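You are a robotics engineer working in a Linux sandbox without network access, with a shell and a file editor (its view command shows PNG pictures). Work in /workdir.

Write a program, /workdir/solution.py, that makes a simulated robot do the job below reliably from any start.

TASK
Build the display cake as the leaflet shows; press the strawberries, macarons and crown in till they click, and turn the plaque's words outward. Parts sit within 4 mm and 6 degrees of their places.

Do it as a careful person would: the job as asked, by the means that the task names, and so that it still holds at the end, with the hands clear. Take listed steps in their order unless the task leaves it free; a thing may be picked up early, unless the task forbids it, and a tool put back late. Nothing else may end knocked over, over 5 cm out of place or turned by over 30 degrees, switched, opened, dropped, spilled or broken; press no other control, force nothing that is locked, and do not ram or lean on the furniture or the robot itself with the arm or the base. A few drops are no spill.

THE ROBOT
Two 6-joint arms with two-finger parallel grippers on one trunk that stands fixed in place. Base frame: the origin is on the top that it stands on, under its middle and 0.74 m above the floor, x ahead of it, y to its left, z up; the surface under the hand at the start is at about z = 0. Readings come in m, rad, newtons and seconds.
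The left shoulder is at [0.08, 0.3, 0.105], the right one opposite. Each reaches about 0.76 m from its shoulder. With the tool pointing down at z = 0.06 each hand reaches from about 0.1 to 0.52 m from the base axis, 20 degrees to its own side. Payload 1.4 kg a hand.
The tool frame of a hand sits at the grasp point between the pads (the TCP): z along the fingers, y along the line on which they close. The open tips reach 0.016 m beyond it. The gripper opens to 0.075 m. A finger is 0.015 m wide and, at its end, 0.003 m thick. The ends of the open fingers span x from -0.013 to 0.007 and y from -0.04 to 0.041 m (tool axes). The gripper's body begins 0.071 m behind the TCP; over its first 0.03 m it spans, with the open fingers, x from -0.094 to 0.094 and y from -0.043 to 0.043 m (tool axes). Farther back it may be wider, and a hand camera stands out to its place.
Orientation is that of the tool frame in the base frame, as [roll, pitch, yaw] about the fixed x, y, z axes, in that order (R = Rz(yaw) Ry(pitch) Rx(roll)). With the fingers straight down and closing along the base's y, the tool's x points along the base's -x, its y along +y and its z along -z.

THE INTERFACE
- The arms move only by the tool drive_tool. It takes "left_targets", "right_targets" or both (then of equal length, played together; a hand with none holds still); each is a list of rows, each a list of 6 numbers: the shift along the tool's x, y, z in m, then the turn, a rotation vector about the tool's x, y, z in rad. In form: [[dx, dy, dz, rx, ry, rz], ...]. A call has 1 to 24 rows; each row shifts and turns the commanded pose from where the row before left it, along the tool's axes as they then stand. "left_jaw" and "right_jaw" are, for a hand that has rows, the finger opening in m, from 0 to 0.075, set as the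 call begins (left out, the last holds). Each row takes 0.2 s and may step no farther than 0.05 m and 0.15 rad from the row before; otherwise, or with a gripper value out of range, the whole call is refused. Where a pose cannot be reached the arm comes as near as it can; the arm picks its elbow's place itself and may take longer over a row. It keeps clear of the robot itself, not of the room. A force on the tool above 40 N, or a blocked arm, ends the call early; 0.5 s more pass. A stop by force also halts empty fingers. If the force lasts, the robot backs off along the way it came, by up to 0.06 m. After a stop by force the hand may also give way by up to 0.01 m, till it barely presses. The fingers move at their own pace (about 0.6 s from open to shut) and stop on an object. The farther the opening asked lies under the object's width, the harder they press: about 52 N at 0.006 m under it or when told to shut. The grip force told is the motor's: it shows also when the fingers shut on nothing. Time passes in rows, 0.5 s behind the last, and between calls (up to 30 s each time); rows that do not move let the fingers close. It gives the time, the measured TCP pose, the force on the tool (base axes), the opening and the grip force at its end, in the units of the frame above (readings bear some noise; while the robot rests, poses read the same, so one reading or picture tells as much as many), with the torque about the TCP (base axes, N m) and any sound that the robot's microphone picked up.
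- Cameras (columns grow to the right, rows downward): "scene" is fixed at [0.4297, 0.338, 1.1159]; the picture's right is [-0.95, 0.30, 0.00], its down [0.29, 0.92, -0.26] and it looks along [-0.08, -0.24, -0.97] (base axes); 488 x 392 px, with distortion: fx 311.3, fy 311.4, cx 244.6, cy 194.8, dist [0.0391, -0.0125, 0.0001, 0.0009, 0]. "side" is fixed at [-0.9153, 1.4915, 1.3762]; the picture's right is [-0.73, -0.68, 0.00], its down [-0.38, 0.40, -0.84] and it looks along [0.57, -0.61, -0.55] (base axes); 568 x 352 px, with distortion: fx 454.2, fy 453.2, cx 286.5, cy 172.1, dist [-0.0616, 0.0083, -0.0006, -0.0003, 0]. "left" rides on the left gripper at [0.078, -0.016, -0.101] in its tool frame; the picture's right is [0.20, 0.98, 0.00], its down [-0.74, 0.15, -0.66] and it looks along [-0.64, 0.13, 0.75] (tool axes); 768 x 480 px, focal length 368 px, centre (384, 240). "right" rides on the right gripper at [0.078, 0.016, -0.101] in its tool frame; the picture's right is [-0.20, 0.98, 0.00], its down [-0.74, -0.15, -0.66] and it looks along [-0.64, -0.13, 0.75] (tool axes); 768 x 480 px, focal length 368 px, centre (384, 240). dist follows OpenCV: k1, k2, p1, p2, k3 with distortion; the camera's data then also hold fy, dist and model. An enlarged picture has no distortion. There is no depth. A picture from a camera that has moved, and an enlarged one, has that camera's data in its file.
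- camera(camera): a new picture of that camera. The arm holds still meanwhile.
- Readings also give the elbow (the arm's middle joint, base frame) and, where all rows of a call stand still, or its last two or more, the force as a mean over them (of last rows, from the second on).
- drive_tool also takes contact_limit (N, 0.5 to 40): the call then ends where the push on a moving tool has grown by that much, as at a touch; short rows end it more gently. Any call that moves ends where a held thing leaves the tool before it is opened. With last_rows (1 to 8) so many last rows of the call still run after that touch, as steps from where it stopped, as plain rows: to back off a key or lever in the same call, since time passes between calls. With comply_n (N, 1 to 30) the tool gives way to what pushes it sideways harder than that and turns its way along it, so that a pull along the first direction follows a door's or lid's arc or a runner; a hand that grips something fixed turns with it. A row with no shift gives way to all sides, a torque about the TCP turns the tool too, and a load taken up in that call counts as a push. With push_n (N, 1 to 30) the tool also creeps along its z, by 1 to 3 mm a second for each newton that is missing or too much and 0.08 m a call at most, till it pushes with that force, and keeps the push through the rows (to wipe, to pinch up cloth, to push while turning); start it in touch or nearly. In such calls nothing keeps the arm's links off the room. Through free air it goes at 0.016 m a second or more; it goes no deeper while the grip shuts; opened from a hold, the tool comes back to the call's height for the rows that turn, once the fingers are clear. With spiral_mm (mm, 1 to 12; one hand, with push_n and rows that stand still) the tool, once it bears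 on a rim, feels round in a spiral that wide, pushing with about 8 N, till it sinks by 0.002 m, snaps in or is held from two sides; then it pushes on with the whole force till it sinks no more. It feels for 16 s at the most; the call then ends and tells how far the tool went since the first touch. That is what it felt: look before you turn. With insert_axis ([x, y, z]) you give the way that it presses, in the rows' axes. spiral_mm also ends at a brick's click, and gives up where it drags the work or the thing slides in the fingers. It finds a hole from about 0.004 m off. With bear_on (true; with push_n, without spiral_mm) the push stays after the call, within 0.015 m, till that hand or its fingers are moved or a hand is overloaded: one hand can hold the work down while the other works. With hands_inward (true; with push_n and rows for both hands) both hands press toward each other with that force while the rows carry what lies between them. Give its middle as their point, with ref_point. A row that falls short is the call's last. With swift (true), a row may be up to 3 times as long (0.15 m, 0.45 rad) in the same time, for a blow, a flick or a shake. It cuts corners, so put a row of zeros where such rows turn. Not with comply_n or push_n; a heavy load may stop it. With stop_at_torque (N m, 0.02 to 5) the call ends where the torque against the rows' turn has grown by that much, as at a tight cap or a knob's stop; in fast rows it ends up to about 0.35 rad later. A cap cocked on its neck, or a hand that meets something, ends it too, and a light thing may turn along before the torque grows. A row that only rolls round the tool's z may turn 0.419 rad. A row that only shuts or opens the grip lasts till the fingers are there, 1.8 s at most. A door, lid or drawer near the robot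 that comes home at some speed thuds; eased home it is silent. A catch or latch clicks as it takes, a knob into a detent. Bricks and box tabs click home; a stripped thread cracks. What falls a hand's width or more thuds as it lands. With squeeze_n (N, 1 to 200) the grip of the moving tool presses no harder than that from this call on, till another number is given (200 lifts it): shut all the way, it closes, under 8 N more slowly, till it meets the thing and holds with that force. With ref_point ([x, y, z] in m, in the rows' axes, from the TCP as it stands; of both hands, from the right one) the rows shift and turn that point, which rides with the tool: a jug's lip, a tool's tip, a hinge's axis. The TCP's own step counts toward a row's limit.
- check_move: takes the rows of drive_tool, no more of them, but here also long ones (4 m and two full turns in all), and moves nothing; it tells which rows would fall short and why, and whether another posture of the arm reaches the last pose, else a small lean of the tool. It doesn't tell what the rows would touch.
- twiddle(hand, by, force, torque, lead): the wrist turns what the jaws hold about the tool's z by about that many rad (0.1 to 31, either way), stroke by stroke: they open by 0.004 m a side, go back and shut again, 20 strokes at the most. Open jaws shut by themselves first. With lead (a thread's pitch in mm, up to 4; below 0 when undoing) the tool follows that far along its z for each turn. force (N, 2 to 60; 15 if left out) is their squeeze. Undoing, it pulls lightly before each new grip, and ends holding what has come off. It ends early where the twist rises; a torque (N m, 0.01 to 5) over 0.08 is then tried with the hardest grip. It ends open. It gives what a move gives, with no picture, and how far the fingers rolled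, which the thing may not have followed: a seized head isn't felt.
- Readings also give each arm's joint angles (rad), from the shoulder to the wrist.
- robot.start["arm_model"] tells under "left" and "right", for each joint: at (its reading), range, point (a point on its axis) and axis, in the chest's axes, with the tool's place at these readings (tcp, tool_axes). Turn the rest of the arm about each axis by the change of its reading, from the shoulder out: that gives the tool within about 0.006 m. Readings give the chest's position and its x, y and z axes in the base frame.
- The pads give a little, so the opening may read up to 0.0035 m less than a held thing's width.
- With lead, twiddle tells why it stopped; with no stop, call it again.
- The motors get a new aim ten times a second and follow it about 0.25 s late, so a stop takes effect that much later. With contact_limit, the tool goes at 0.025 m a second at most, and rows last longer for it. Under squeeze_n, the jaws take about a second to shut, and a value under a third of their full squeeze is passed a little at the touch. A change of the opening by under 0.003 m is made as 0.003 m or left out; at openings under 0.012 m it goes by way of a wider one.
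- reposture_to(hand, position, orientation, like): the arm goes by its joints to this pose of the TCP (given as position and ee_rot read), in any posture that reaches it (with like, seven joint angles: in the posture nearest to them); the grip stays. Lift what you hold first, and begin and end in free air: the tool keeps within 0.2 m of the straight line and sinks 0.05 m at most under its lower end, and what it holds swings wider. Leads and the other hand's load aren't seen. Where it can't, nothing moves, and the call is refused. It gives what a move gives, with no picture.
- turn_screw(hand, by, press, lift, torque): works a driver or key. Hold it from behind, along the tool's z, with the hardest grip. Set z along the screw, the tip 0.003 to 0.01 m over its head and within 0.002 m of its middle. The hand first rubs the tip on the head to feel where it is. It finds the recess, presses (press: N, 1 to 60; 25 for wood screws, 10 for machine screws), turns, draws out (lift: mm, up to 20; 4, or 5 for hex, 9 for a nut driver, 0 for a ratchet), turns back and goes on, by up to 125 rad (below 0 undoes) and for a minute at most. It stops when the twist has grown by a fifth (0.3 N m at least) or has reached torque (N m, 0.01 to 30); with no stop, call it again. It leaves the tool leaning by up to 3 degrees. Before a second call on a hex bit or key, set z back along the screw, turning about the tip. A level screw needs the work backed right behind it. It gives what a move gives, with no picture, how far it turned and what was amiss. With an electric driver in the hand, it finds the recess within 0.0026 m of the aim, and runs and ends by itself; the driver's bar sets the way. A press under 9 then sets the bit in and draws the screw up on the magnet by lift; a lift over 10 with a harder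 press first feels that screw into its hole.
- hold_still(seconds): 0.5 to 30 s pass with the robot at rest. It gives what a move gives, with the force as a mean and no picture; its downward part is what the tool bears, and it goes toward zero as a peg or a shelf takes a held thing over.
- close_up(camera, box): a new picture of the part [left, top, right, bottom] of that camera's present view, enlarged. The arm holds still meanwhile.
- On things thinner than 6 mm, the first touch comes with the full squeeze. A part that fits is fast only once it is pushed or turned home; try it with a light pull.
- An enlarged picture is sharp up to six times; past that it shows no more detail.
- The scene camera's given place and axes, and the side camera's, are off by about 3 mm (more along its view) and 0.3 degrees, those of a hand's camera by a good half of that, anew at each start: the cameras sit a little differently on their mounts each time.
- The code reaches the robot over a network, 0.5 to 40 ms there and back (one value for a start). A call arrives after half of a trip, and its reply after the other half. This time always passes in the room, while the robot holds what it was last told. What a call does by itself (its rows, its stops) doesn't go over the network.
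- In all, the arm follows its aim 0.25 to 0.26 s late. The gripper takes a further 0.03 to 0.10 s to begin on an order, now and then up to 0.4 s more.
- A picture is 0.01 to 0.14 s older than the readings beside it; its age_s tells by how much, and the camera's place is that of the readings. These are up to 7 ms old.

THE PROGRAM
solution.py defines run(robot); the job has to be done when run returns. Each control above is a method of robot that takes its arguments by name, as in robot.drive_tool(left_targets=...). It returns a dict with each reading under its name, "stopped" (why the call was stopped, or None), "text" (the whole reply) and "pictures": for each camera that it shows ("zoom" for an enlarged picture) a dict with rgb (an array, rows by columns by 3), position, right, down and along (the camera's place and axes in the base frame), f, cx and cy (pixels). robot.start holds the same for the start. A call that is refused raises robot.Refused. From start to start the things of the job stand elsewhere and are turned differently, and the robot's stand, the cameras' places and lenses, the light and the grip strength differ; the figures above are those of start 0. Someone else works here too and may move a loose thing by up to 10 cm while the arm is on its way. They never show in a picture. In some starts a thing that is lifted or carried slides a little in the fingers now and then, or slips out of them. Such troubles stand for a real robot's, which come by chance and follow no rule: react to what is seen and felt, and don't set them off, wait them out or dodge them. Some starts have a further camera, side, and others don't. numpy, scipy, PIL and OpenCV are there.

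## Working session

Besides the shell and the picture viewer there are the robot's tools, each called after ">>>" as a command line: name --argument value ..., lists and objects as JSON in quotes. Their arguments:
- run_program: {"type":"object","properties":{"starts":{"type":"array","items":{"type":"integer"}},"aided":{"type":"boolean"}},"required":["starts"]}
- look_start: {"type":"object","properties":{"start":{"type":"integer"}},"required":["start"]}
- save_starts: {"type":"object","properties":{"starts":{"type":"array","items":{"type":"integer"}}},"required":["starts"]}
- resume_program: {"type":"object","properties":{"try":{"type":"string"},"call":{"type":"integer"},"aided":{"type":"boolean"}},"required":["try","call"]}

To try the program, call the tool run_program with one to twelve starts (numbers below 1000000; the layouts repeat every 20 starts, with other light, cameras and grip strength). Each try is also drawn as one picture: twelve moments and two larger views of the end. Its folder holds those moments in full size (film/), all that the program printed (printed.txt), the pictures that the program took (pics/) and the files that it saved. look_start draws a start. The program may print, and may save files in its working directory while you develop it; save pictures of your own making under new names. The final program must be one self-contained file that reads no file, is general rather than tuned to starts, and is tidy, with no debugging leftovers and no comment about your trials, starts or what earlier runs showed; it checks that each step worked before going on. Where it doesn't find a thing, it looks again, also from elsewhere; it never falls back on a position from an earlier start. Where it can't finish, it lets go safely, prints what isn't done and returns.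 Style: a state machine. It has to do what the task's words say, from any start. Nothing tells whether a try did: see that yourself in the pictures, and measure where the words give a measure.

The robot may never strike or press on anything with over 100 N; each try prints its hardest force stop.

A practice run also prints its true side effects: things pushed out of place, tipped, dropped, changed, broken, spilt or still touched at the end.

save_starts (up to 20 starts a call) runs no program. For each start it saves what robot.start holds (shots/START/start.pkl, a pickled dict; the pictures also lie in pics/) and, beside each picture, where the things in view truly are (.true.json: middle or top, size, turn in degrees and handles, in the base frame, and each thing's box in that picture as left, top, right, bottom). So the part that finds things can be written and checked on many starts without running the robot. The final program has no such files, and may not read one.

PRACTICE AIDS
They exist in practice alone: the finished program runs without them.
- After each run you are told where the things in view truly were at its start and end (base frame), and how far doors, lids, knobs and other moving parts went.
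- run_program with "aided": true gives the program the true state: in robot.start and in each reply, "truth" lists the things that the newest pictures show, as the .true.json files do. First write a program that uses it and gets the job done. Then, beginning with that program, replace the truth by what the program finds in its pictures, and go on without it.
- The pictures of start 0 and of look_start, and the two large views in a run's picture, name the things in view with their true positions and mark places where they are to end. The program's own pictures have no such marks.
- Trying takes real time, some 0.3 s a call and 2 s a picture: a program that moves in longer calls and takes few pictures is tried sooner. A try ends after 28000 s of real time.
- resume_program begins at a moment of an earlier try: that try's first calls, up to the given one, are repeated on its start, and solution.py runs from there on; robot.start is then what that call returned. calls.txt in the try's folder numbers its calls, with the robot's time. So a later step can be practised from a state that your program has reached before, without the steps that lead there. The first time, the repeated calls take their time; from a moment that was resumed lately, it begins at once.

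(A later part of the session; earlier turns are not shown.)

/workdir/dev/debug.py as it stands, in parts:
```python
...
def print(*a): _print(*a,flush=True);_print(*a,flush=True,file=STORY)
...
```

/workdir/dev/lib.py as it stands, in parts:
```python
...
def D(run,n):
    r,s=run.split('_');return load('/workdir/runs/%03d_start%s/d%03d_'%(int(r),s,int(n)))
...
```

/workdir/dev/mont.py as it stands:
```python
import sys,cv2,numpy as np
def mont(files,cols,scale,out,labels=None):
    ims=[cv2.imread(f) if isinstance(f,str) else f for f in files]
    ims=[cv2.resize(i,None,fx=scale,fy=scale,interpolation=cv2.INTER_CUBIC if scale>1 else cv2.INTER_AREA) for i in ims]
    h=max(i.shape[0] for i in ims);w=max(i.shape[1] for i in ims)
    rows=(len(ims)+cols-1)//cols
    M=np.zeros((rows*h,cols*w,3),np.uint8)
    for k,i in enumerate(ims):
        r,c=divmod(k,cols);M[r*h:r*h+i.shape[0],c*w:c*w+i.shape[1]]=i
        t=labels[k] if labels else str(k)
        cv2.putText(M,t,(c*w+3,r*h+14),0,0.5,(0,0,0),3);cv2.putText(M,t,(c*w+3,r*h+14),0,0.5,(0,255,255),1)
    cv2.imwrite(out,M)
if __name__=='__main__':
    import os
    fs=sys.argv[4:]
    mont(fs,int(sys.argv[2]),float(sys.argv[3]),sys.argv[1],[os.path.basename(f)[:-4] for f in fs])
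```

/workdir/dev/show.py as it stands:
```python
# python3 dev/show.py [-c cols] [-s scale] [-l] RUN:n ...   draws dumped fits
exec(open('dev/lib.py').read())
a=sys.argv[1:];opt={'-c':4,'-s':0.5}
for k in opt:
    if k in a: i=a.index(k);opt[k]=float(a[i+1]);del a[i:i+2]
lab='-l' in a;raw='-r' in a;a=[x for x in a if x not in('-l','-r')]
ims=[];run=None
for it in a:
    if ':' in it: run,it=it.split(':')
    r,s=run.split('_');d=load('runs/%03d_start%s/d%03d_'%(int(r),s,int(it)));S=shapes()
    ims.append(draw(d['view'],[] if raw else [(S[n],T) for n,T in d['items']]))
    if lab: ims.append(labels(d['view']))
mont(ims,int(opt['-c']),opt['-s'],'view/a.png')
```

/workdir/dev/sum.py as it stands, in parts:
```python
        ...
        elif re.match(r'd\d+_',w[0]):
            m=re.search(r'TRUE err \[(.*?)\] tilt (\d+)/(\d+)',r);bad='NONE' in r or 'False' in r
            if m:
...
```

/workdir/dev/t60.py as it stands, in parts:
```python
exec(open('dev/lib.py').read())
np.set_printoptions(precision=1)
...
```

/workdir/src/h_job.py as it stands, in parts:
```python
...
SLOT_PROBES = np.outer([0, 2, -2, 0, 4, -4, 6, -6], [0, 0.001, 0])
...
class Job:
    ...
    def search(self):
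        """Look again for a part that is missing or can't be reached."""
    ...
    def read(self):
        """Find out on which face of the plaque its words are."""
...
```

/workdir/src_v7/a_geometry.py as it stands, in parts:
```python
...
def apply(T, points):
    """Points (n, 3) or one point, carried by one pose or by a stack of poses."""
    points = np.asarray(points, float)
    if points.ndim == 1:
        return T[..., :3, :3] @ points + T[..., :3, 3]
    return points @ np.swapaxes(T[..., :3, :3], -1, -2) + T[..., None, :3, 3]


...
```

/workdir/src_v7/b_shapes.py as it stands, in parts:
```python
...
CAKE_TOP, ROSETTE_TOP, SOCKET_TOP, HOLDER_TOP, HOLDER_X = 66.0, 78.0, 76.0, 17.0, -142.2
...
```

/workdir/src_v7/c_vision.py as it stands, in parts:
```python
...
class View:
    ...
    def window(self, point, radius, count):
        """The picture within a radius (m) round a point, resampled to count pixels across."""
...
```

>>> run_program --starts '[24,20,22,26,27,30,32,33]' --aided true

```text
start 24: the program ran to its end; ended at 1011 s after 1021 calls; force stops 0; side effects: none; picture: runs/022_start24/film.png
truly, at the start (base frame, m): display cake middle [0.326, 0.118, 0.039], turned -85.0 degrees; cake pillar middle [0.427, -0.278, 0.046], turned 85.0 degrees; cake pillar middle [0.375, -0.258, 0.046], turned 57.0 degrees; cake pillar middle [0.484, -0.16, 0.046], turned 1.0 degrees; cake pillar middle [0.37, -0.323, 0.036], turned 17.0 degrees; upper tier middle [0.347, -0.115, 0.051], turned 122.0 degrees; model candle middle [0.378, -0.227, 0.039], turned -85.0 degrees; model candle middle [0.343, -0.278, 0.039], turned -85.0 degrees; model candle middle [0.283, -0.236, 0.039], turned -85.0 degrees; model candle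 middle [0.248, -0.286, 0.039], turned -85.0 degrees; greeting plaque middle [0.215, 0.449, 0.03], turned -85.0 degrees; model strawberry middle [0.188, 0.469, 0.023], turned -18.0 degrees; model macaron middle [0.413, 0.516, 0.025], turned -108.0 degrees; model strawberry middle [0.27, 0.465, 0.023], turned 16.0 degrees; model macaron middle [0.348, 0.438, 0.025], turned -178.0 degrees; model strawberry middle [0.25, 0.569, 0.014], turned 111.0 degrees
truly, at the end (base frame, m): display cake middle [0.326, 0.118, 0.039], turned -85.0 degrees; cake pillar middle [0.329, 0.093, 0.104], turned 83.0 degrees; cake pillar middle [0.325, 0.143, 0.104], turned -168.0 degrees; cake pillar middle [0.375, 0.148, 0.104], turned 4.0 degrees; cake pillar middle [0.38, 0.097, 0.104], turned 35.0 degrees; upper tier middle [0.353, 0.12, 0.172], turned -175.0 degrees; model candle middle [0.377, 0.147, 0.213], turned -80.0 degrees; model candle middle [0.381, 0.097, 0.213], turned -41.0 degrees; model candle middle [0.326, 0.143, 0.213], turned -55.0 degrees; model candle middle [0.33, 0.093, 0.213], turned -80.0 degrees; greeting plaque middle [0.21, 0.107, 0.028], turned -85.0 degrees; model strawberry middle [0.293, 0.169, 0.091], turned -169.0 degrees; model macaron middle [0.429, 0.127, 0.084], turned 159.0 degrees; model strawberry middle [0.411, 0.071, 0.091], turned 168.0 degrees; model macaron middle [0.359, 0.043, 0.084], turned 116.0 degrees; model strawberry middle [0.303, 0.061, 0.091], turned 88.0 degrees
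The cake is built.

start 20: the program ran to its end; ended at 1107 s after 1215 calls; force stops 0; side effects: none; picture: runs/022_start20/film.png
truly, at the start (base frame, m): display cake middle [0.334, 0.028, 0.039], turned -97.0 degrees; cake pillar middle [0.529, -0.27, 0.009], turned 85.0 degrees; cake pillar middle [0.429, -0.25, 0.046], turned -112.0 degrees; cake pillar middle [0.391, -0.392, 0.046], turned 78.0 degrees; cake pillar middle [0.374, -0.239, 0.046], turned -36.0 degrees; upper tier middle [0.259, -0.208, 0.051], turned -57.0 degrees; model candle middle [0.362, -0.322, 0.039], turned -94.0 degrees; greeting plaque middle [0.312, 0.372, 0.03], turned -94.0 degrees; model strawberry middle [0.275, 0.383, 0.023], turned -105.0 degrees; model macaron middle [0.469, 0.374, 0.025], turned -84.0 degrees; model strawberry middle [0.21, 0.339, 0.014], turned -156.0 degrees; model macaron middle [0.39, 0.156, 0.018], turned -130.0 degrees; model strawberry middle [0.3, 0.295, 0.024], turned -151.0 degrees; model macaron middle [0.454, 0.298, 0.025], turned 102.0 degrees; model strawberry middle [0.42, 0.537, 0.014], turned 9.0 degrees; model macaron middle [0.476, 0.213, 0.027], turned -94.0 degrees
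truly, at the end (base frame, m): display cake middle [0.334, 0.028, 0.039], turned -97.0 degrees; cake pillar middle [0.389, 0.047, 0.104], turned -10.0 degrees; cake pillar middle [0.332, 0.003, 0.104], turned -131.0 degrees; cake pillar middle [0.338, 0.053, 0.104], turned 111.0 degrees; cake pillar middle [0.383, -0.003, 0.104], turned -35.0 degrees; upper tier middle [0.361, 0.025, 0.172], turned -96.0 degrees; model candle middle [0.389, 0.048, 0.213], turned -50.0 degrees; model candle middle [0.338, 0.054, 0.213], turned -62.0 degrees; model candle middle [0.383, -0.003, 0.213], turned -89.0 degrees; model candle middle [0.333, 0.003, 0.213], turned -98.0 degrees; greeting plaque middle [0.22, 0.046, 0.033], turned -97.0 degrees; model strawberry middle [0.299, -0.023, 0.091], turned 152.0 degrees; model macaron middle [0.351, -0.052, 0.084], turned 158.0 degrees; model strawberry middle [0.421, 0.072, 0.091], turned 86.0 degrees; model macaron middle [0.437, 0.014, 0.093], turned -96.0 degrees; model strawberry middle [0.407, -0.036, 0.091], turned 82.0 degrees
check: the plaque isn't in its seat
check: the plaque isn't in its seat
Not done: macaron (not clicked home), plaque

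start 22: the program ran to its end; ended at 1149 s after 1143 calls; force stops 0; side effects: none; picture: runs/022_start22/film.png
truly, at the start (base frame, m): display cake middle [0.303, 0.096, 0.039], turned -82.0 degrees; cake pillar middle [0.396, -0.213, 0.046], turned 99.0 degrees; cake pillar middle [0.398, -0.155, 0.046], turned -10.0 degrees; cake pillar middle [0.283, -0.291, 0.046], turned -34.0 degrees; cake pillar middle [0.45, -0.335, 0.036], turned 12.0 degrees; upper tier middle [0.277, -0.118, 0.051], turned -84.0 degrees; model candle middle [0.358, -0.249, 0.039], turned -90.0 degrees; model candle middle [0.318, -0.296, 0.039], turned -90.0 degrees; model candle middle [0.263, -0.25, 0.039], turned -90.0 degrees; model candle middle [0.223, -0.297, 0.039], turned -90.0 degrees; greeting plaque middle [0.253, 0.438, 0.03], turned -90.0 degrees; model strawberry middle [0.204, 0.508, 0.023], turned 112.0 degrees; model macaron middle [0.459, 0.495, 0.023], turned -23.0 degrees; model strawberry middle [0.302, 0.536, 0.013], turned -23.0 degrees; model macaron middle [0.428, 0.422, 0.027], turned -90.0 degrees; model strawberry middle [0.299, 0.474, 0.023], turned 31.0 degrees
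truly, at the end (base frame, m): display cake middle [0.303, 0.096, 0.039], turned -82.0 degrees; cake pillar middle [0.307, 0.072, 0.104], turned 97.0 degrees; cake pillar middle [0.35, 0.129, 0.104], turned 84.0 degrees; cake pillar middle [0.358, 0.079, 0.104], turned 2.0 degrees; cake pillar middle [0.3, 0.122, 0.104], turned 56.0 degrees; upper tier middle [0.329, 0.101, 0.172], turned 9.0 degrees; model candle middle [0.349, 0.13, 0.213], turned -52.0 degrees; model candle middle [0.358, 0.08, 0.213], turned 38.0 degrees; model candle middle [0.308, 0.071, 0.213], turned 9.0 degrees; model candle middle [0.299, 0.122, 0.213], turned -18.0 degrees; greeting plaque middle [0.188, 0.08, 0.028], turned -82.0 degrees; model strawberry middle [0.375, 0.162, 0.091], turned 124.0 degrees; model macaron middle [0.34, 0.024, 0.084], turned -43.0 degrees; model strawberry middle [0.268, 0.146, 0.091], turned 101.0 degrees; model macaron middle [0.253, 0.089, 0.084], turned -131.0 degrees; model strawberry middle [0.391, 0.054, 0.091], turned 159.0 degrees
pick: the tier isn't where it was
pick: the right arm was stopped: stopped in row 5 (right hand): the held thing left the tool; the commanded pose is now the measured one
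pick: the left hand has met something
The cake is built.

start 26: the program ran to its end; ended at 1149 s after 1383 calls; force stops 0; side effects: none; picture: runs/022_start26/film.png
truly, at the start (base frame, m): display cake middle [0.364, -0.109, 0.039], turned -80.0 degrees; cake pillar middle [0.421, -0.238, 0.016], turned 176.0 degrees; cake pillar middle [0.503, -0.264, 0.046], turned 46.0 degrees; cake pillar middle [0.445, -0.528, 0.046], turned -82.0 degrees; cake pillar middle [0.443, -0.305, 0.046], turned -11.0 degrees; upper tier middle [0.34, -0.366, 0.051], turned -87.0 degrees; model candle middle [0.435, -0.459, 0.039], turned -83.0 degrees; model candle middle [0.4, -0.51, 0.039], turned -83.0 degrees; model candle middle [0.34, -0.47, 0.039], turned -83.0 degrees; greeting plaque middle [0.254, 0.213, 0.03], turned -83.0 degrees; model strawberry middle [0.218, 0.319, 0.014], turned 172.0 degrees; model macaron middle [0.395, 0.273, 0.025], turned -169.0 degrees; model strawberry middle [0.18, 0.131, 0.013], turned 147.0 degrees; model macaron middle [0.387, 0.21, 0.025], turned -83.0 degrees; model strawberry middle [0.358, 0.143, 0.034], turned -83.0 degrees; model macaron middle [0.357, 0.329, 0.015], turned 128.0 degrees
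truly, at the end (base frame, m): display cake middle [0.366, -0.109, 0.039], turned -80.0 degrees; cake pillar middle [0.362, -0.084, 0.104], turned -102.0 degrees; cake pillar middle [0.371, -0.134, 0.104], turned 86.0 degrees; cake pillar middle [0.412, -0.075, 0.104], turned 24.0 degrees; cake pillar middle [0.421, -0.125, 0.104], turned -29.0 degrees; upper tier middle [0.391, -0.105, 0.172], turned -80.0 degrees; model candle middle [0.421, -0.126, 0.213], turned -32.0 degrees; model candle middle [0.412, -0.075, 0.213], turned -43.0 degrees; model candle middle [0.361, -0.084, 0.213], turned -85.0 degrees; model candle middle [0.37, -0.134, 0.213], turned -27.0 degrees; greeting plaque middle [0.252, -0.128, 0.028], turned -80.0 degrees; model strawberry middle [0.436, -0.041, 0.091], turned -80.0 degrees; model macaron middle [0.405, -0.18, 0.084], turned -162.0 degrees; model strawberry middle [0.348, -0.167, 0.091], turned -171.0 degrees; model macaron middle [0.316, -0.117, 0.084], turned -163.0 degrees; model strawberry middle [0.329, -0.06, 0.091], turned -38.0 degrees
place: the plaque doesn't go into its seat
place: the plaque doesn't go into its seat
The cake is built.

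start 27: the program ran to its end; ended at 1100 s after 1220 calls; force stops 0; side effects: none; picture: runs/022_start27/film.png
truly, at the start (base frame, m): display cake middle [0.368, -0.01, 0.039], turned -84.0 degrees; cake pillar middle [0.403, -0.452, 0.036], turned -81.0 degrees; cake pillar middle [0.584, -0.343, 0.012], turned -82.0 degrees; cake pillar middle [0.45, -0.256, 0.046], turned 39.0 degrees; cake pillar middle [0.478, -0.437, 0.036], turned 113.0 degrees; upper tier middle [0.303, -0.234, 0.051], turned 153.0 degrees; model candle middle [0.421, -0.355, 0.039], turned -84.0 degrees; model candle middle [0.386, -0.405, 0.039], turned -84.0 degrees; model candle middle [0.327, -0.364, 0.039], turned -84.0 degrees; model candle middle [0.291, -0.415, 0.039], turned -84.0 degrees; greeting plaque middle [0.256, 0.32, 0.03], turned -84.0 degrees; model strawberry middle [0.23, 0.182, 0.023], turned -26.0 degrees; model macaron middle [0.425, 0.383, 0.027], turned -84.0 degrees; model strawberry middle [0.136, 0.166, 0.013], turned -163.0 degrees; model macaron middle [0.369, 0.285, 0.023], turned -86.0 degrees; model strawberry middle [0.3, 0.243, 0.024], turned 17.0 degrees
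truly, at the end (base frame, m): display cake middle [0.368, -0.01, 0.039], turned -85.0 degrees; cake pillar middle [0.366, 0.015, 0.104], turned 60.0 degrees; cake pillar middle [0.417, 0.021, 0.104], turned 83.0 degrees; cake pillar middle [0.371, -0.035, 0.104], turned 25.0 degrees; cake pillar middle [0.422, -0.031, 0.104], turned -126.0 degrees; upper tier middle [0.395, -0.007, 0.172], turned -174.0 degrees; model candle middle [0.418, 0.021, 0.213], turned -44.0 degrees; model candle middle [0.423, -0.03, 0.213], turned -40.0 degrees; model candle middle [0.367, 0.016, 0.213], turned -38.0 degrees; model candle middle [0.372, -0.035, 0.213], turned -33.0 degrees; greeting plaque middle [0.214, -0.018, 0.007], turned -86.0 degrees; model strawberry middle [0.345, -0.067, 0.091], turned 133.0 degrees; model macaron middle [0.401, -0.084, 0.084], turned -64.0 degrees; model strawberry middle [0.334, 0.041, 0.091], turned -171.0 degrees; model macaron middle [0.317, -0.015, 0.084], turned -144.0 degrees; model strawberry middle [0.443, 0.052, 0.091], turned 104.0 degrees
check: the plaque isn't in its seat
Not done: plaque

start 30: the program ran to its end; ended at 1033 s after 1026 calls; force stops 0; side effects: none; picture: runs/022_start30/film.png
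truly, at the start (base frame, m): display cake middle [0.336, 0.051, 0.039], turned -91.0 degrees; cake pillar middle [0.356, -0.118, 0.018], turned -5.0 degrees; cake pillar middle [0.402, -0.323, 0.046], turned 144.0 degrees; cake pillar middle [0.373, -0.256, 0.046], turned -46.0 degrees; cake pillar middle [0.427, -0.393, 0.036], turned 90.0 degrees; upper tier middle [0.27, -0.173, 0.051], turned 85.0 degrees; model candle middle [0.352, -0.297, 0.039], turned -91.0 degrees; model candle middle [0.312, -0.343, 0.039], turned -91.0 degrees; model candle middle [0.257, -0.296, 0.039], turned -91.0 degrees; model candle middle [0.217, -0.342, 0.039], turned -91.0 degrees; greeting plaque middle [0.26, 0.392, 0.03], turned -91.0 degrees; model strawberry middle [0.321, 0.424, 0.023], turned -66.0 degrees; model macaron middle [0.416, 0.488, 0.015], turned 35.0 degrees; model strawberry middle [0.345, 0.337, 0.024], turned 60.0 degrees; model macaron middle [0.276, 0.217, 0.025], turned 112.0 degrees; model strawberry middle [0.352, 0.506, 0.013], turned -51.0 degrees
truly, at the end (base frame, m): display cake middle [0.335, 0.052, 0.039], turned -90.0 degrees; cake pillar middle [0.387, 0.077, 0.104], turned 178.0 degrees; cake pillar middle [0.387, 0.026, 0.104], turned 116.0 degrees; cake pillar middle [0.335, 0.026, 0.104], turned -61.0 degrees; cake pillar middle [0.336, 0.077, 0.104], turned 132.0 degrees; upper tier middle [0.361, 0.053, 0.172], turned -180.0 degrees; model candle middle [0.386, 0.078, 0.213], turned -39.0 degrees; model candle middle [0.335, 0.079, 0.213], turned -41.0 degrees; model candle middle [0.386, 0.028, 0.213], turned -85.0 degrees; model candle middle [0.335, 0.028, 0.213], turned 21.0 degrees; greeting plaque middle [0.219, 0.053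, 0.028], turned -91.0 degrees; model strawberry middle [0.415, -0.003, 0.091], turned 117.0 degrees; model macaron middle [0.361, -0.025, 0.084], turned -83.0 degrees; model strawberry middle [0.307, 0.107, 0.091], turned -170.0 degrees; model macaron middle [0.284, 0.052, 0.084], turned 103.0 degrees; model strawberry middle [0.306, -0.002, 0.091], turned 155.0 degrees
The cake is built.

start 32: the program ran to its end; ended at 1021 s after 1100 calls; force stops 0; side effects: none; picture: runs/022_start32/film.png
truly, at the start (base frame, m): display cake middle [0.378, -0.038, 0.039], turned -95.0 degrees; cake pillar middle [0.555, -0.3, 0.009], turned -95.0 degrees; cake pillar middle [0.272, -0.44, 0.046], turned 87.0 degrees; cake pillar middle [0.443, -0.529, 0.009], turned -54.0 degrees; cake pillar middle [0.396, -0.314, 0.046], turned 82.0 degrees; upper tier middle [0.295, -0.264, 0.051], turned 129.0 degrees; model candle middle [0.37, -0.387, 0.039], turned -95.0 degrees; model candle middle [0.326, -0.43, 0.039], turned -95.0 degrees; model candle middle [0.275, -0.379, 0.039], turned -95.0 degrees; model candle middle [0.231, -0.423, 0.039], turned -95.0 degrees; greeting plaque middle [0.326, 0.307, 0.03], turned -95.0 degrees; model strawberry middle [0.328, 0.224, 0.024], turned 30.0 degrees; model macaron middle [0.465, 0.335, 0.025], turned -47.0 degrees; model strawberry middle [0.361, 0.294, 0.023], turned 144.0 degrees; model macaron middle [0.527, 0.242, 0.025], turned -119.0 degrees; model strawberry middle [0.382, 0.427, 0.013], turned 61.0 degrees
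truly, at the end (base frame, m): display cake middle [0.378, -0.038, 0.039], turned -95.0 degrees; cake pillar middle [0.428, -0.068, 0.104], turned 94.0 degrees; cake pillar middle [0.431, -0.017, 0.104], turned -127.0 degrees; cake pillar middle [0.381, -0.013, 0.104], turned -5.0 degrees; cake pillar middle [0.377, -0.063, 0.104], turned 175.0 degrees; upper tier middle [0.404, -0.039, 0.172], turned 176.0 degrees; model candle middle [0.432, -0.016, 0.213], turned -48.0 degrees; model candle middle [0.428, -0.067, 0.213], turned -42.0 degrees; model candle middle [0.381, -0.012, 0.213], turned -70.0 degrees; model candle middle [0.377, -0.062, 0.213], turned -62.0 degrees; greeting plaque middle [0.262, -0.029, 0.028], turned -95.0 degrees; model strawberry middle [0.345, -0.09, 0.091], turned 167.0 degrees; model macaron middle [0.327, -0.034, 0.084], turned -82.0 degrees; model strawberry middle [0.454, -0.099, 0.091], turned 110.0 degrees; model macaron middle [0.398, -0.117, 0.084], turned -103.0 degrees; model strawberry middle [0.354, 0.018, 0.091], turned 107.0 degrees
The cake is built.

start 33: the program ran to its end; ended at 1175 s after 1217 calls; force stops 0; side effects: none; picture: runs/022_start33/film.png
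truly, at the start (base frame, m): display cake middle [0.319, -0.112, 0.039], turned -81.0 degrees; cake pillar middle [0.473, -0.496, 0.046], turned -165.0 degrees; cake pillar middle [0.427, -0.306, 0.046], turned -29.0 degrees; cake pillar middle [0.523, -0.343, 0.046], turned 147.0 degrees; cake pillar middle [0.467, -0.421, 0.046], turned 83.0 degrees; upper tier middle [0.35, -0.355, 0.051], turned -84.0 degrees; model candle middle [0.419, -0.452, 0.039], turned -84.0 degrees; model candle middle [0.384, -0.502, 0.039], turned -84.0 degrees; model candle middle [0.325, -0.461, 0.039], turned -84.0 degrees; model candle middle [0.289, -0.512, 0.039], turned -84.0 degrees; greeting plaque middle [0.253, 0.223, 0.03], turned -84.0 degrees; model strawberry middle [0.23, 0.338, 0.014], turned 150.0 degrees; model macaron middle [0.446, 0.298, 0.025], turned 31.0 degrees; model strawberry middle [0.28, 0.171, 0.023], turned 96.0 degrees; model macaron middle [0.36, 0.298, 0.025], turned 13.0 degrees; model strawberry middle [0.338, 0.191, 0.024], turned 157.0 degrees
truly, at the end (base frame, m): display cake middle [0.319, -0.113, 0.039], turned -81.0 degrees; cake pillar middle [0.316, -0.088, 0.104], turned -166.0 degrees; cake pillar middle [0.366, -0.08, 0.104], turned 97.0 degrees; upper tier middle [0.344, -0.108, 0.172], turned -82.0 degrees; model candle middle [0.315, -0.087, 0.213], turned -97.0 degrees; model candle middle [0.373, -0.13, 0.213], turned -31.0 degrees; model candle middle [0.365, -0.079, 0.213], turned -36.0 degrees; model candle middle [0.322, -0.137, 0.213], turned -29.0 degrees; greeting plaque middle [0.205, -0.133, 0.033], turned -81.0 degrees; model strawberry middle [0.391, -0.047, 0.091], turned -65.0 degrees; model macaron middle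 [0.357, -0.185, 0.084], turned -47.0 degrees; model strawberry middle [0.299, -0.171, 0.091], turned 122.0 degrees; model macaron middle [0.333, -0.033, 0.084], turned -86.0 degrees; model strawberry middle [0.407, -0.155, 0.091], turned 122.0 degrees; model macaron middle [0.269, -0.121, 0.084], turned 45.0 degrees; model strawberry middle [0.283, -0.064, 0.091], turned -104.0 degrees
check: the plaque isn't in its seat
check: the plaque isn't in its seat
check: the plaque isn't in its seat
check: the plaque isn't in its seat
check: the plaque isn't in its seat
Not done: plaque (not clicked home)
```

```bash
cd /workdir; cat > dev/sum2.sh <<'E'
#!/bin/sh
# only the unusual items of a run
python3 dev/sum.py "$@" | tr -d '\n' | sed 's/==/\n==/g; s/  */ /g' | python3 -c "
import sys,re
for l in sys.stdin:
    it=l.strip().split('|')
    print('|'.join(x for x in it if not re.fullmatch(r' \d+ \w+ [LR]-?\d+\(-?\d+\)( H-?\d+)? P\d+\(-?\d+\) in( snap)? ?',re.sub(r' (\d+_held:NONE|LAG\S.*?of \S+|\d+_\w+\(e[0-7] t\d+/\d+\))','',x))))
"
E
chmod +x dev/sum2.sh; dev/sum2.sh 22 | cut -c1-1900
```

```text
== runs/022_start20survey {} | 521 ma3 L30(-2) 058_look(e4 t45/156) 059_held(e5 t45/155) SET_DOWN@532 | 545 ma0 L20(-4) 060_look(e4 t44/180) 061_held(e8 t0/179) P4(-3) 063_held(e6 t1/180) LAG[ 2.1 -0.9 -5.3] of 9.0 065_held(e6 t1/179) in 066_chec(e9 t0/180) PRESS@580 068_chec(e9 t0/180) PRESS@598 070_chec(e9 t0/180) PRESS@615 072_chec(e9 t0/180) PRESS@634 | 1010 pl0 L10(-5) P18(-1) 164_held(e7 t1/0) in 167_chec(e5 t0/10 NONE) 168_chec(e5 t0/10 NONE) 169_chec(e5 t0/10 NONE) !! check: the plaque isn't in its seat 173_look(e5 t0/10 NONE) SEARCH@1046 175_chec(e5 t0/10 NONE) 176_chec(e5 t0/10) 180_chec(e5 t0/10 NONE) 181_chec(e5 t0/10 NONE) 182_chec(e5 t0/10 NONE) !! check: the plaque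 isn't in its seat 186_look(e4 t0/10 NONE) SEARCH@1053 188_chec(e5 t0/10 NONE) 189_chec(e5 t0/10 NONE) 193_look:NONE SEARCH@1067 195_chec(e5 t0/10 NONE) 196_look:NONE SEARCH@1080 198_chec(e5 t0/10 NONE) 202_look:NONE SEARCH@1087 204_chec(e5 t0/10 NONE) 205_chec(e5 t0/10 NONE) 206_chec(e5 t0/10 NONE) resurvey ('side',) {'plaque': 1} SEARCH@1090 210_chec(e5 t0/10 NONE) 211_look:NONE SEARCH@1102 213_chec(e5 t0/10 NONE) DONE@1107 !! Not done: macaron (not clicked home), plaque
== runs/022_start22survey {} | 321 st107 L160(-23) 026_look(e10 t107/106) 027_look(e9 t110/106) SET_DOWN@345 | 358 st90 L60(-8) P1(-6) 034_seat(sh0.53 n117) in snap | 698 ti0 L30(-1) 098_look:NONE !! pick: the tier isn't where it was | 730 ti0 R40(-2) <>> stopped in row 5 (right hand): the held thing left the tool; the co> !! pick: the right arm was stopped: stopped in row 5 (right hand): the held thing left the tool; the commanded pose is now the measured one | 974 ca0 L50(-5) LAG[-1.7 -2.5 10.6] of 9.0 !! pick: the left hand has met something LAG[ 7.7 -0.6 -20.9] of 25.0 | 1066 pl0 L20(-8) P18(-1) LAG[-2.3 4.9 -3.7] of 9.0 in DONE@1149 !! The cake is built.
== runs/022_start24survey {} | 338 st106 L110(-33) SET_DOWN@366 | 870 ca0 R50(-4) P17(-5) 135_seat(sh0.54 n54) in | 960 pl0 L-0(-7) P18(-2) in DONE@1011 !! The cake is built.
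== runs/022_start26survey {} | 885 pl0 L20(-5) P18(-1) MISS MISS MISS MISS MISS MISS MISS MISS !! place: the plaque doesn't go into its seat P18(-3) MISS 177_held(e4 t0/8) MISS 179_held(e5 t0/8) MISS 181_held(e5 t0/8) MISS MISS 185_held(e6 t1/11) MISS 187_held(e5 t0/11) MISS 189_held(e5 t0/10) MISS !! place: the plaque doesn't go into its seat 193_held(e6 t3/11) P18(-3) 195_held(e6 t1/13) 197_held(e5 t0/13) MISS 199_held(e5 t1/13) MISS 200_seat(sh0.54 n214) 201_held(e5 t0/13) MISS 203_held(e7 t1/13) MISS 205_held(e7 t0/13) MISS 207_held(e7 t1/14) LAG[-1.2 1.2 -6.9] of 9.0 MISS 209_held(e7 t0/13) MISS 211_held(e8 t1/13) in DONE@1149 !! The cake is built.
== runs/022_start27survey {} | 130 st91 L70(-7) P1(-12) in PRESS@181 snap | 325 st93 L70(-10) SET_DOWN@344 | 627 pi89 R-70(-10) 090_held(e8 t85/85) H30 P8(-0) in | 903 pl0 L20(-4) P18(-1) MISS MISS MISS MISS MISS MISS 170_held(e13 t2/6) in 171_chec(e37 t0/102 NONE) 172_chec(e37 t0/102 NONE) 173_chec(e37 t0/102 NONE) !! check: the plaque isn't in its seat 177_look:NONE SEARCH@1016 179_chec(e37 t0/102 NONE) 183_look:NONE SEARCH@1031 185_chec(e37 t0/102 NONE) 189_look(e9 t90/102 NONE) SEARCH@1040 191_chec(e37 t0/102 NONE) 192_look:NONE SEARCH@1054 194_chec(e37 t0/102 NONE) 195_chec(e37 t0/102 NONE) 199_look:NONE SEARCH@1065 201_chec(e37 t0/102 NONE) 205_look(e15 t0/102 NONE) SEARCH@1078 207_chec(e37 t0/102 NONE) 208_look:NONE SEARCH@1093 210_chec(e37 t0/102 NONE) DONE@1100 !! Not done: plaque
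== runs/022_start30survey {} | 331 st108 L80(-20) P1(-10) MISS in snap | 935 pl0 L-0(-6) P18(-2) in DONE@1033 !! The cake is built.
== runs/022_start32survey {} | 970 pl0 L20(-4) P18(-1) in DONE@1020 !! The cake is built.
== runs/022_start33survey {} | 788 pl0 L20(-4) P18(-1) MISS MISS MISS in 158_chec(e5 t0/10 NONE) 159_chec(e5 t0/10 NONE) 160_chec(e5 t0/10 NONE) !! check: the plaque isn't in its seat 164_look(e11 t0/10 NONE) SEARCH@898 166_chec(e5 t0/10) 170_chec(e5 t0/10 NONE) 171_chec(e5 t0/10 NONE) 172_chec(e5 t0/10 NONE) !! check: the plaque isn't in its seat 176_look(e3 t0/10 NONE) SEARCH@927 178_chec(e5 t0/10) 182_chec(e5 t0/10 NONE) 183_chec(e5 t0/10 NONE) 184_chec(e5 t0/10 NONE) !! check: the plaque isn't in its seat 188_look(e3 t0/10 NONE) SEARCH@963 190_chec(e5 t0/10 NONE) 191_chec(e5 t0/10 NONE) 192_chec(e5 t0/10 NONE) 193_chec(e5 t0/10 NONE) 194_chec(e5 t0/10 NONE) 195_chec(e5 t0/10 NONE) 196_look:NONE SEARCH@1028 198_chec(e5 t0/10) 202_chec(e5 t0/10 NONE) 203_chec(e5 t0/10 NONE) 204_chec(e5 t0/10 NONE) !! check: the plaque isn't in its seat 208_look(e3 t0/10 NONE) SEARCH@1069 210_chec(e5 t0/10) 214_chec(e5 t0/10 NONE) 215_chec(e5 t0/10 NONE) 216_chec(e5 t0/10 NONE) !! check: the plaque isn't in its seat 220_look(e3 t0/10 NONE) SEARCH@1105 222_chec(e5 t0/10 NONE) 223_chec(e5 t0/10 NONE) 224_chec(e5 t0/10 NONE) 225_chec(e5 t0/10 NONE) 226_chec(e5 t0/10 NONE) 227_chec(e5 t0/10 NONE) 228_look:NONE SEARCH@1169 230_chec(e5 t0/10) DONE@1175 !! Not done: plaque (not clicked home)
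```

```bash
cd /workdir && for s in 20 26 27 33 32 24; do echo == $s; grep -A200 "PICK left plaque" runs/022_start$s/story.txt | grep -v -E "d[0-9]+_seat" | head -$([ $s -gt 31 -o $s = 24 -o $s = 20 ] && echo 9 || echo 15) | cut -c7-140; done; python3 dev/show.py -c 3 -s 0.7 22_20:163 164 167 22_26:160 161 22_27:171
```

```text
== 20
 PICK left plaque tilt 0 at [317. 370.  30.] merit -5.5 angle 10 w 6 tool tilt 10 cpu 0.1
 d161_look_plaque q0.19 sh0.81 moved [-1.1  2.3 -0. ] turned 0 TRUE err [-2.8 -0.9  0.1] tilt 0/0
    take w 5.2 F [ 0.3 -0.4  1.6] shift [-0.1  0.8 -0.1] sag [ 6.8  1.5 -5.5  3.7 -2.8  3.6] lead [ 2.9 12.5 10.7 -8.   7.4  4.4]
 d162_held_plaque w5.2 q0.09 sh0.81 moved [-0.3 -0.1  0. ] angle 10->10 side 0.1 TRUE err [-2.7 -0.7 -0. ] tilt 0/0
 PLACE left seat 18 merit -1.4 angle 10 w 7 tool tilt 10 cpu 0.3
 d164_held_plaque w5.2 q0.16 sh0.81 moved [-1.1  1.  12.2] angle 10->11 side 0.6 TRUE err [ 0.  -3.2 -6.6] tilt 1/0
 d166_held_plaque w5.2 q0.17 sh0.81 moved [ 0.4 -0.2 -1.2] angle 11->11 side 0.5 TRUE err [ 0.7 -2.4 -4.8] tilt 1/1
    bear 6N 4.3, 8N 3.5, 8N 4.3
    lower True [ 0.9 -0.3  4.3 -0.4  2.   7.7]
== 26
 PICK left plaque tilt 0 at [264. 214.  30.] merit -5.0 angle 20 w 6 tool tilt 20 cpu 0.1
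 d148_look_plaque q0.29 sh0.75 moved [ 0.3 -2.2  0. ] turned 0 TRUE err [-2.9 -1.1  0.2] tilt 0/0
    take w 5.0 F [0.3 0.9 1.2] shift [-0.3 -0.7 -0. ] sag [11.5 -1.2  2.7 -3.6 -3.1 11. ] lead [-3.8 10.1  9.5 -6.7  3.7  6.1]
 d149_held_plaque w5.0 q0.18 sh0.85 moved [-0.2 -0.1  0.1] angle 20->20 side -0.2 TRUE err [-2.6 -1.8 -0.6] tilt 1/1
 PLACE left seat 18 merit -1.4 angle 20 w 7 tool tilt 20 cpu 0.3
 d151_held_plaque w5.0 q0.29 sh0.79 moved [-0.9  1.   0.5] angle 20->20 side -0.6 TRUE err [-0.2 -1.3 -0.8] tilt 0/0
 d153_held_plaque w5.0 q0.30 sh0.70 moved [0.8 0.2 0.6] angle 20->20 side -0.5 TRUE err [-0.3 -1.5 -1. ] tilt 1/0
    bear 8N 7.0, 7N 6.2, 8N 6.9
    lower False [ 1.3 -0.7  6.9 -5.2  1.4  3.3]
 d155_held_plaque w5.0 q0.29 sh0.73 moved [-0.4  0.4 -0.5] angle 20->20 side -1.0 TRUE err [ 1.1 -1.2 -0.5] tilt 0/1
    bear 7N 8.4, 8N 8.3, 4N 8.3
    lower False [  0.9  -1.8   8.3  -4.  -22.1  -5.2]
 d157_held_plaque w5.0 q0.30 sh0.77 moved [ 0.4  1.4 -0.1] angle 20->23 side -0.9 TRUE err [ 1.9 -0.2 -0.8] tilt 2/1
    bear 7N 8.5, 10N 8.4, 4N 8.5
    lower False [  0.5  -0.2   8.5 -17.6  -2.2   7.1]
== 27
 PICK left plaque tilt 0 at [247. 316.  30.] merit -4.9 angle 20 w 6 tool tilt 20 cpu 0.1
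 d153_look_plaque q0.31 sh0.68 moved [ 1.  -2.3  0. ] turned 0 TRUE err [-2.4 -1.9 -0.1] tilt 0/0
    take w 5.1 F [0.6 1.9 1.5] shift [ 0.3  0.  -0. ] sag [-0.7 -5.1 -8.5  8.5 -3.2 -1. ] lead [-3.3  3.7  7.8 -5.4 -2.6 -1.7]
 d154_held_plaque w5.1 q0.19 sh0.87 moved [ 0.5  0.6 -0.9] angle 20->20 side 0.1 TRUE err [-2.  -1.3  0.5] tilt 0/1
 PLACE left seat 18 merit -1.6 angle 20 w 7 tool tilt 20 cpu 0.3
 d156_held_plaque w5.0 q0.27 sh0.70 moved [ 3.2  0.5 -0. ] angle 20->23 side -1.2 TRUE err [-0.8  1.4  2.3] tilt 3/2
 d158_held_plaque w5.0 q0.27 sh0.61 moved [-0.3  0.3  0.1] angle 23->23 side -1.4 TRUE err [0.  1.  1.8] tilt 0/5
    bear 7N 8.8, 12N 8.8, 7N 8.8
    lower False [-0.3 -0.8  8.8 -6.7 -6.5  8.4]
 d160_held_plaque w5.0 q0.31 sh0.67 moved [-0.1  0.3  0.9] angle 23->23 side -1.7 TRUE err [0.8 0.5 1.8] tilt 0/4
    bear 10N 9.1, 10N 6.6, 8N 6.7
    lower False [-0.2 -0.8  6.7 -8.   0.5 32.4]
 d162_held_plaque w5.0 q0.39 sh0.69 moved [0.1 1.1 0.2] angle 23->23 side -1.2 TRUE err [ 0.9 -0.5  1.9] tilt 1/4
    bear 10N 10.6, 12N 10.4, 7N 10.9
    lower False [ -0.7  -0.3  10.9  -9.6 -14.7 -15. ]
== 33
 PICK left plaque tilt 0 at [251. 224.  30.] merit -4.8 angle 20 w 6 tool tilt 20 cpu 0.1
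 d146_look_plaque q0.22 sh0.75 moved [-1.  -2.1 -0.1] turned 0 TRUE err [-3.  -0.9 -0.2] tilt 0/0
    take w 5.1 F [ 2.2 -0.3  0.9] shift [-0.1 -0.  -0.4] sag [ -0.   -2.8 -10.9   7.6   1.9   1.9] lead [-1.4  3.7  7.7 -5.2  5.5 -2.1
 d147_held_plaque w5.1 q0.15 sh0.89 moved [-0.7  0.6 -0.5] angle 20->20 side 0.0 TRUE err [-2.7 -1.1 -0.1] tilt 0/0
 PLACE left seat 18 merit -1.5 angle 20 w 7 tool tilt 20 cpu 0.3
 d149_held_plaque w5.1 q0.23 sh0.70 moved [ 0.3 -0.2 -0.1] angle 20->20 side 0.1 TRUE err [-0.1 -0.1  0.5] tilt 0/0
 d151_held_plaque w5.1 q0.26 sh0.81 moved [ 0.   0.1 -0.6] angle 20->20 side 0.2 TRUE err [-0.7 -0.6  0. ] tilt 0/1
    bear 8N 8.8, 8N 8.2, 6N 8.9
    lower False [ 0.1 -0.1  8.9 -8.8 -3.   1. ]
== 32
 PICK left plaque tilt 0 at [326. 317.  30.] merit -4.9 angle 20 w 6 tool tilt 20 cpu 0.1
 d160_look_plaque q0.19 sh0.79 moved [-0.3 -1.4  0.1] turned 0 TRUE err [ 1.8 -0.4  0.2] tilt 0/0
    take w 5.1 F [0.5 1.4 2. ] shift [-0.1  0.  -0.4] sag [ 3.8 -5.4 -3.5  6.4 -0.6  3.9] lead [-5.9 11.7 10.8 -7.8  7.5 -5.1]
 d161_held_plaque w5.1 q0.15 sh0.88 moved [-0.5 -0.  -0.8] angle 20->20 side 0.6 TRUE err [ 1.1 -0.3  0.9] tilt 0/0
 PLACE left seat 18 merit -1.0 angle 20 w 7 tool tilt 20 cpu 0.3
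 d163_held_plaque w5.1 q0.24 sh0.73 moved [ 0.   0.5 -0.3] angle 20->20 side 0.4 TRUE err [-0.9 -0.2 -0.7] tilt 1/1
 d165_held_plaque w5.1 q0.25 sh0.80 moved [ 0.9 -0.5  0.3] angle 20->20 side 0.5 TRUE err [-0.7 -0.1 -0.5] tilt 0/0
    bear 2N 1.3, 3N -0.4, 4N 0.1
    lower True [-0.3 -1.   0.1 -7.6  1.6 -3.2]
== 24
 PICK left plaque tilt 0 at [213. 448.  29.] merit -7.8 angle -0 w 6 tool tilt 0 cpu 0.2
 d152_look_plaque q0.21 sh0.78 moved [-0.8 -0.5  0. ] turned 0 TRUE err [ 1.1 -0.6 -0.7] tilt 0/0
    take w 5.1 F [0.  0.1 1.9] shift [-0.2  0.1 -0.3] sag [11.   1.1 -4.3 -0.8 -6.  11.3] lead [ 2.6  9.5 10.8 -7.3  8.   9. ]
 d153_held_plaque w5.1 q0.09 sh0.74 moved [ 0.2 -0.1 -0. ] angle 0->0 side 0.3 TRUE err [ 1.1 -0.4 -1.5] tilt 0/0
 PLACE left seat 18 merit -2.3 angle 0 w 7 tool tilt 0 cpu 0.3
 d155_held_plaque w5.1 q0.18 sh0.84 moved [ 0.1  0.4 -0.4] angle 0->0 side 0.3 TRUE err [-0.8  0.5 -1.7] tilt 0/0
 d157_held_plaque w5.1 q0.23 sh0.65 moved [ 1.  -0.2 -1. ] angle 0->1 side 0.1 TRUE err [-0.4  1.  -0.5] tilt 0/1
    bear 9N 7.0, 6N -0.2, 5N -0.2
    lower True [-0.2 -0.3 -0.2  5.9  5.5 -4.4]
```

View /workdir/view/a.png

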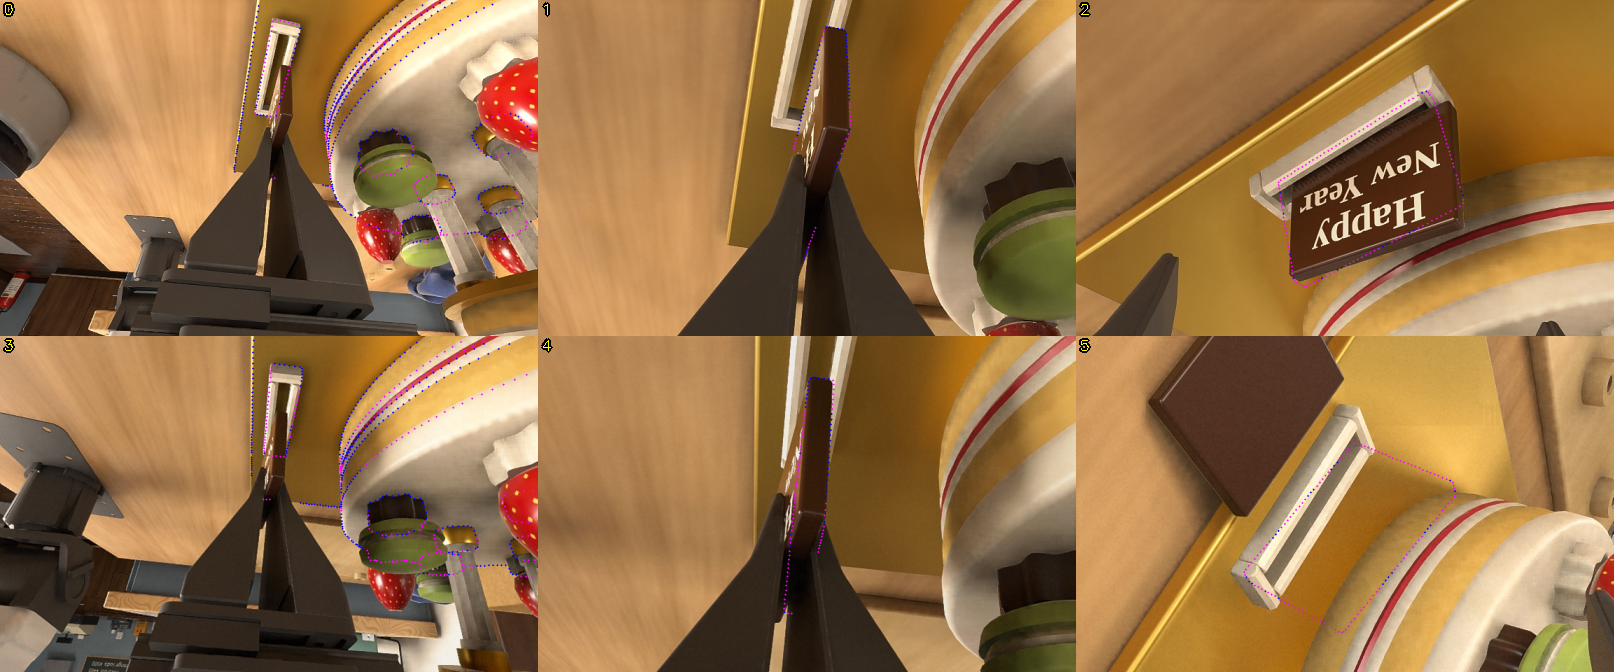

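```bash
cd /workdir && cat > dev/t61.py <<'E'
exec(open('dev/lib.py').read())
import re
np.set_printoptions(precision=1)
vec=lambda s:np.array(re.sub(r'(\d)-',r'\1 -',s).split(),float)
for run in sys.argv[1:]:
    r,s=run.split('_');L=open('runs/%03d_start%s/story.txt'%(int(r),s)).read().split('plaque tilt')[-1 if 0 else 1].split('\n')
    d1=D(run,1);Rk=d1['bodies'][0][1][:3,:3];k=0;out=[];fin=None
    for l in L:
        if re.search(r'd\d+_seat',l): seat=vec(re.findall(r'\[(.*?)\]',l)[-1])
        if 'held_plaque' in l: m=re.search(r'err \[(.*?)\] tilt (\d+)/(\d+)',l);err=vec(m.group(1));tl=m.group(2,3)
        if 'PLACE' in l: k=0
        if 'bear' in l: b=re.findall(r'N (\S+?)(?:,|$)',l)
        if 'lower' in l:
            df=vec(re.findall(r'\[(.*?)\]',l)[-1]);aim=(seat[:3]-err)@Rk+SLOT_PROBES[k]*1000;k+=1
            tip=(df[:3]+np.cross(df[3:]/1000,[0,0,-32]))@Rk;out.append((aim[:2],tip[:2],seat[5]+df[5],b,tl))
        if 'check_plaque True' in l and fin is None:
            m=re.search(r'err \[(.*?)\] tilt (\d+)/(\d+)',l)
            if int(m.group(3))<4: fin=-vec(m.group(1))@Rk
    print(run,'slot true rel nominal',fin)
    for aim,tip,yaw,b,tl in out[:8]: o=0 if fin is None else fin[:2];print('    aim',aim-o,'got',aim+tip-o,'yaw %.0f'%yaw,*b,'/'.join(tl))
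print([t for t in d1['truth'] if 'plaque' in t['name']])
E
python3 dev/t61.py 19_28 19_29 21_23 21_24 21_25 21_31 22_24 22_22 22_26 22_27 22_30 22_32 22_33; python3 - <<'E'
exec(open('/workdir/dev/lib.py').read())
ims=[]
for n in(171,172,173):
    d=D('22_27',n);v=d['view'];c=apply(d['bodies'][0][1],[HOLDER_X/1000,0,0.014]);w=v.window(c,0.04,520);ims.append(w.rgb[...,::-1].astype('u1'))
cv2.imwrite('/workdir/view/a.png',np.hstack(ims))
E
```

```text
19_28 slot true rel nominal [ 1.  -0.2  0. ]
    aim [0.7 3. ] got [0.9 3.6] yaw 0 7.2 7.6 7.7 0/1
    aim [0.6 4.1] got [-1.2  5.4] yaw -8 8.1 8.2 8.2 1/1
    aim [0.7 0.7] got [0.3 0.3] yaw -4 6.9 6.3 -0.4 1/1
19_29 slot true rel nominal None
    aim [2.2 1. ] got [2.1 2.3] yaw 1 9.4 9.6 9.7 0/0
    aim [1.6 3.2] got [1.5 1.2] yaw -16 8.6 8.4 8.4 0/0
    aim [ 1.9 -0.3] got [1.6 0.3] yaw -7 0.8 0.8 0.8 0/0
21_23 slot true rel nominal [1.5 0.3 0. ]
    aim [0.3 0.4] got [-0.3 -0.1] yaw -2 1.6 1.6 1.6 0/1
21_24 slot true rel nominal [ 0.8 -0.9  0. ]
    aim [ 1.7 -1.9] got [ 0.6 -1.2] yaw 3 1.9 1.7 2.0 2/0
21_25 slot true rel nominal [ 0.6 -0.2  0. ]
    aim [0.4 0.6] got [1.1 1.2] yaw 8 0.1 0.1 0.2 0/1
21_31 slot true rel nominal [ 0.6 -1.   0. ]
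    aim [0.  0.2] got [0.2 0.1] yaw 3 -0.1 0.1 0.1 0/0
22_24 slot true rel nominal [ 0.8 -0.8  0. ]
    aim [1.  0.6] got [0.6 0.5] yaw -8 7.0 -0.2 -0.2 0/1
22_22 slot true rel nominal [1.  0.6 0. ]
    aim [ 0.3 -0. ] got [0.5 0.4] yaw -4 0.1 0.0 0.0 0/0
22_26 slot true rel nominal [1.4 0.7 0. ]
    aim [-1.3  1.1] got [-0.2  0.1] yaw 2 7.0 6.2 6.9 1/0
    aim [-2.2  2.7] got [-1.   0.5] yaw -7 8.4 8.3 8.3 0/1
    aim [-2.9 -2. ] got [-2.5 -2.9] yaw 6 8.5 8.4 8.5 2/1
    aim [-2.9  0.3] got [-3.4 -0.9] yaw -5 8.2 7.3 8.2 0/3
    aim [-2.9  4.9] got [-2.5  5.2] yaw 4 9.4 9.4 9.4 2/3
    aim [-3.2 -1.8] got [-2.5 -1.7] yaw 3 7.5 7.0 7.2 1/6
    aim [-3.8  8.5] got [-4.3  7.8] yaw -6 8.0 7.8 8.0 0/5
    aim [-3.8 -2.9] got [-3.3 -4.3] yaw -1 6.1 4.9 5.9 0/5
22_27 slot true rel nominal None
    aim [ 0.8 -1.5] got [ 0.6 -2.5] yaw 11 8.8 8.8 8.8 0/5
    aim [0.2 1.2] got [-0.1  0.1] yaw 33 9.1 6.6 6.7 0/4
    aim [-0.7 -2.5] got [-0.9 -3.1] yaw -17 10.6 10.4 10.9 1/4
    aim [-2.3 -1. ] got [-2.6 -0.2] yaw -2 10.4 10.6 10.7 1/4
    aim [-2.   4.5] got [-1.2  3.6] yaw 11 11.9 11.4 11.6 0/4
    aim [-2.7 -3.5] got [-3.9 -3.5] yaw 9 9.3 9.4 9.7 3/5
    aim [-2.5  8.1] got [-2.5  8.5] yaw -6 -1.4 -2.0 -1.4 2/6
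22_30 slot true rel nominal [ 1.1 -0.1  0. ]
    aim [-0.3  0.4] got [0.3 0.7] yaw -1 7.9 0.9 0.9 0/0
22_32 slot true rel nominal [ 0.8 -1.1  0. ]
    aim [0.1 0.9] got [-0.1 -0.4] yaw -7 1.3 -0.4 0.1 0/0
22_33 slot true rel nominal None
    aim [1.3 0.3] got [ 1.4 -0.1] yaw -2 8.8 8.2 8.9 0/1
    aim [1.  1.4] got [0.5 2.3] yaw -11 10.0 9.7 10.1 0/1
    aim [ 1.2 -2.4] got [ 1.2 -5.2] yaw 2 9.5 9.2 9.2 1/1
    aim [ 1.9 -1.4] got [ 2.7 -2.7] yaw -5 3.9 2.9 2.9 1/1
[{'name': 'greeting plaque', 'centre': [0.253, 0.223, 0.03], 'size': [0.056, 0.006, 0.04], 'yaw': -84.0, 'tilt': 0, 'foot_top_z': [0.01, 0.05]}]
```

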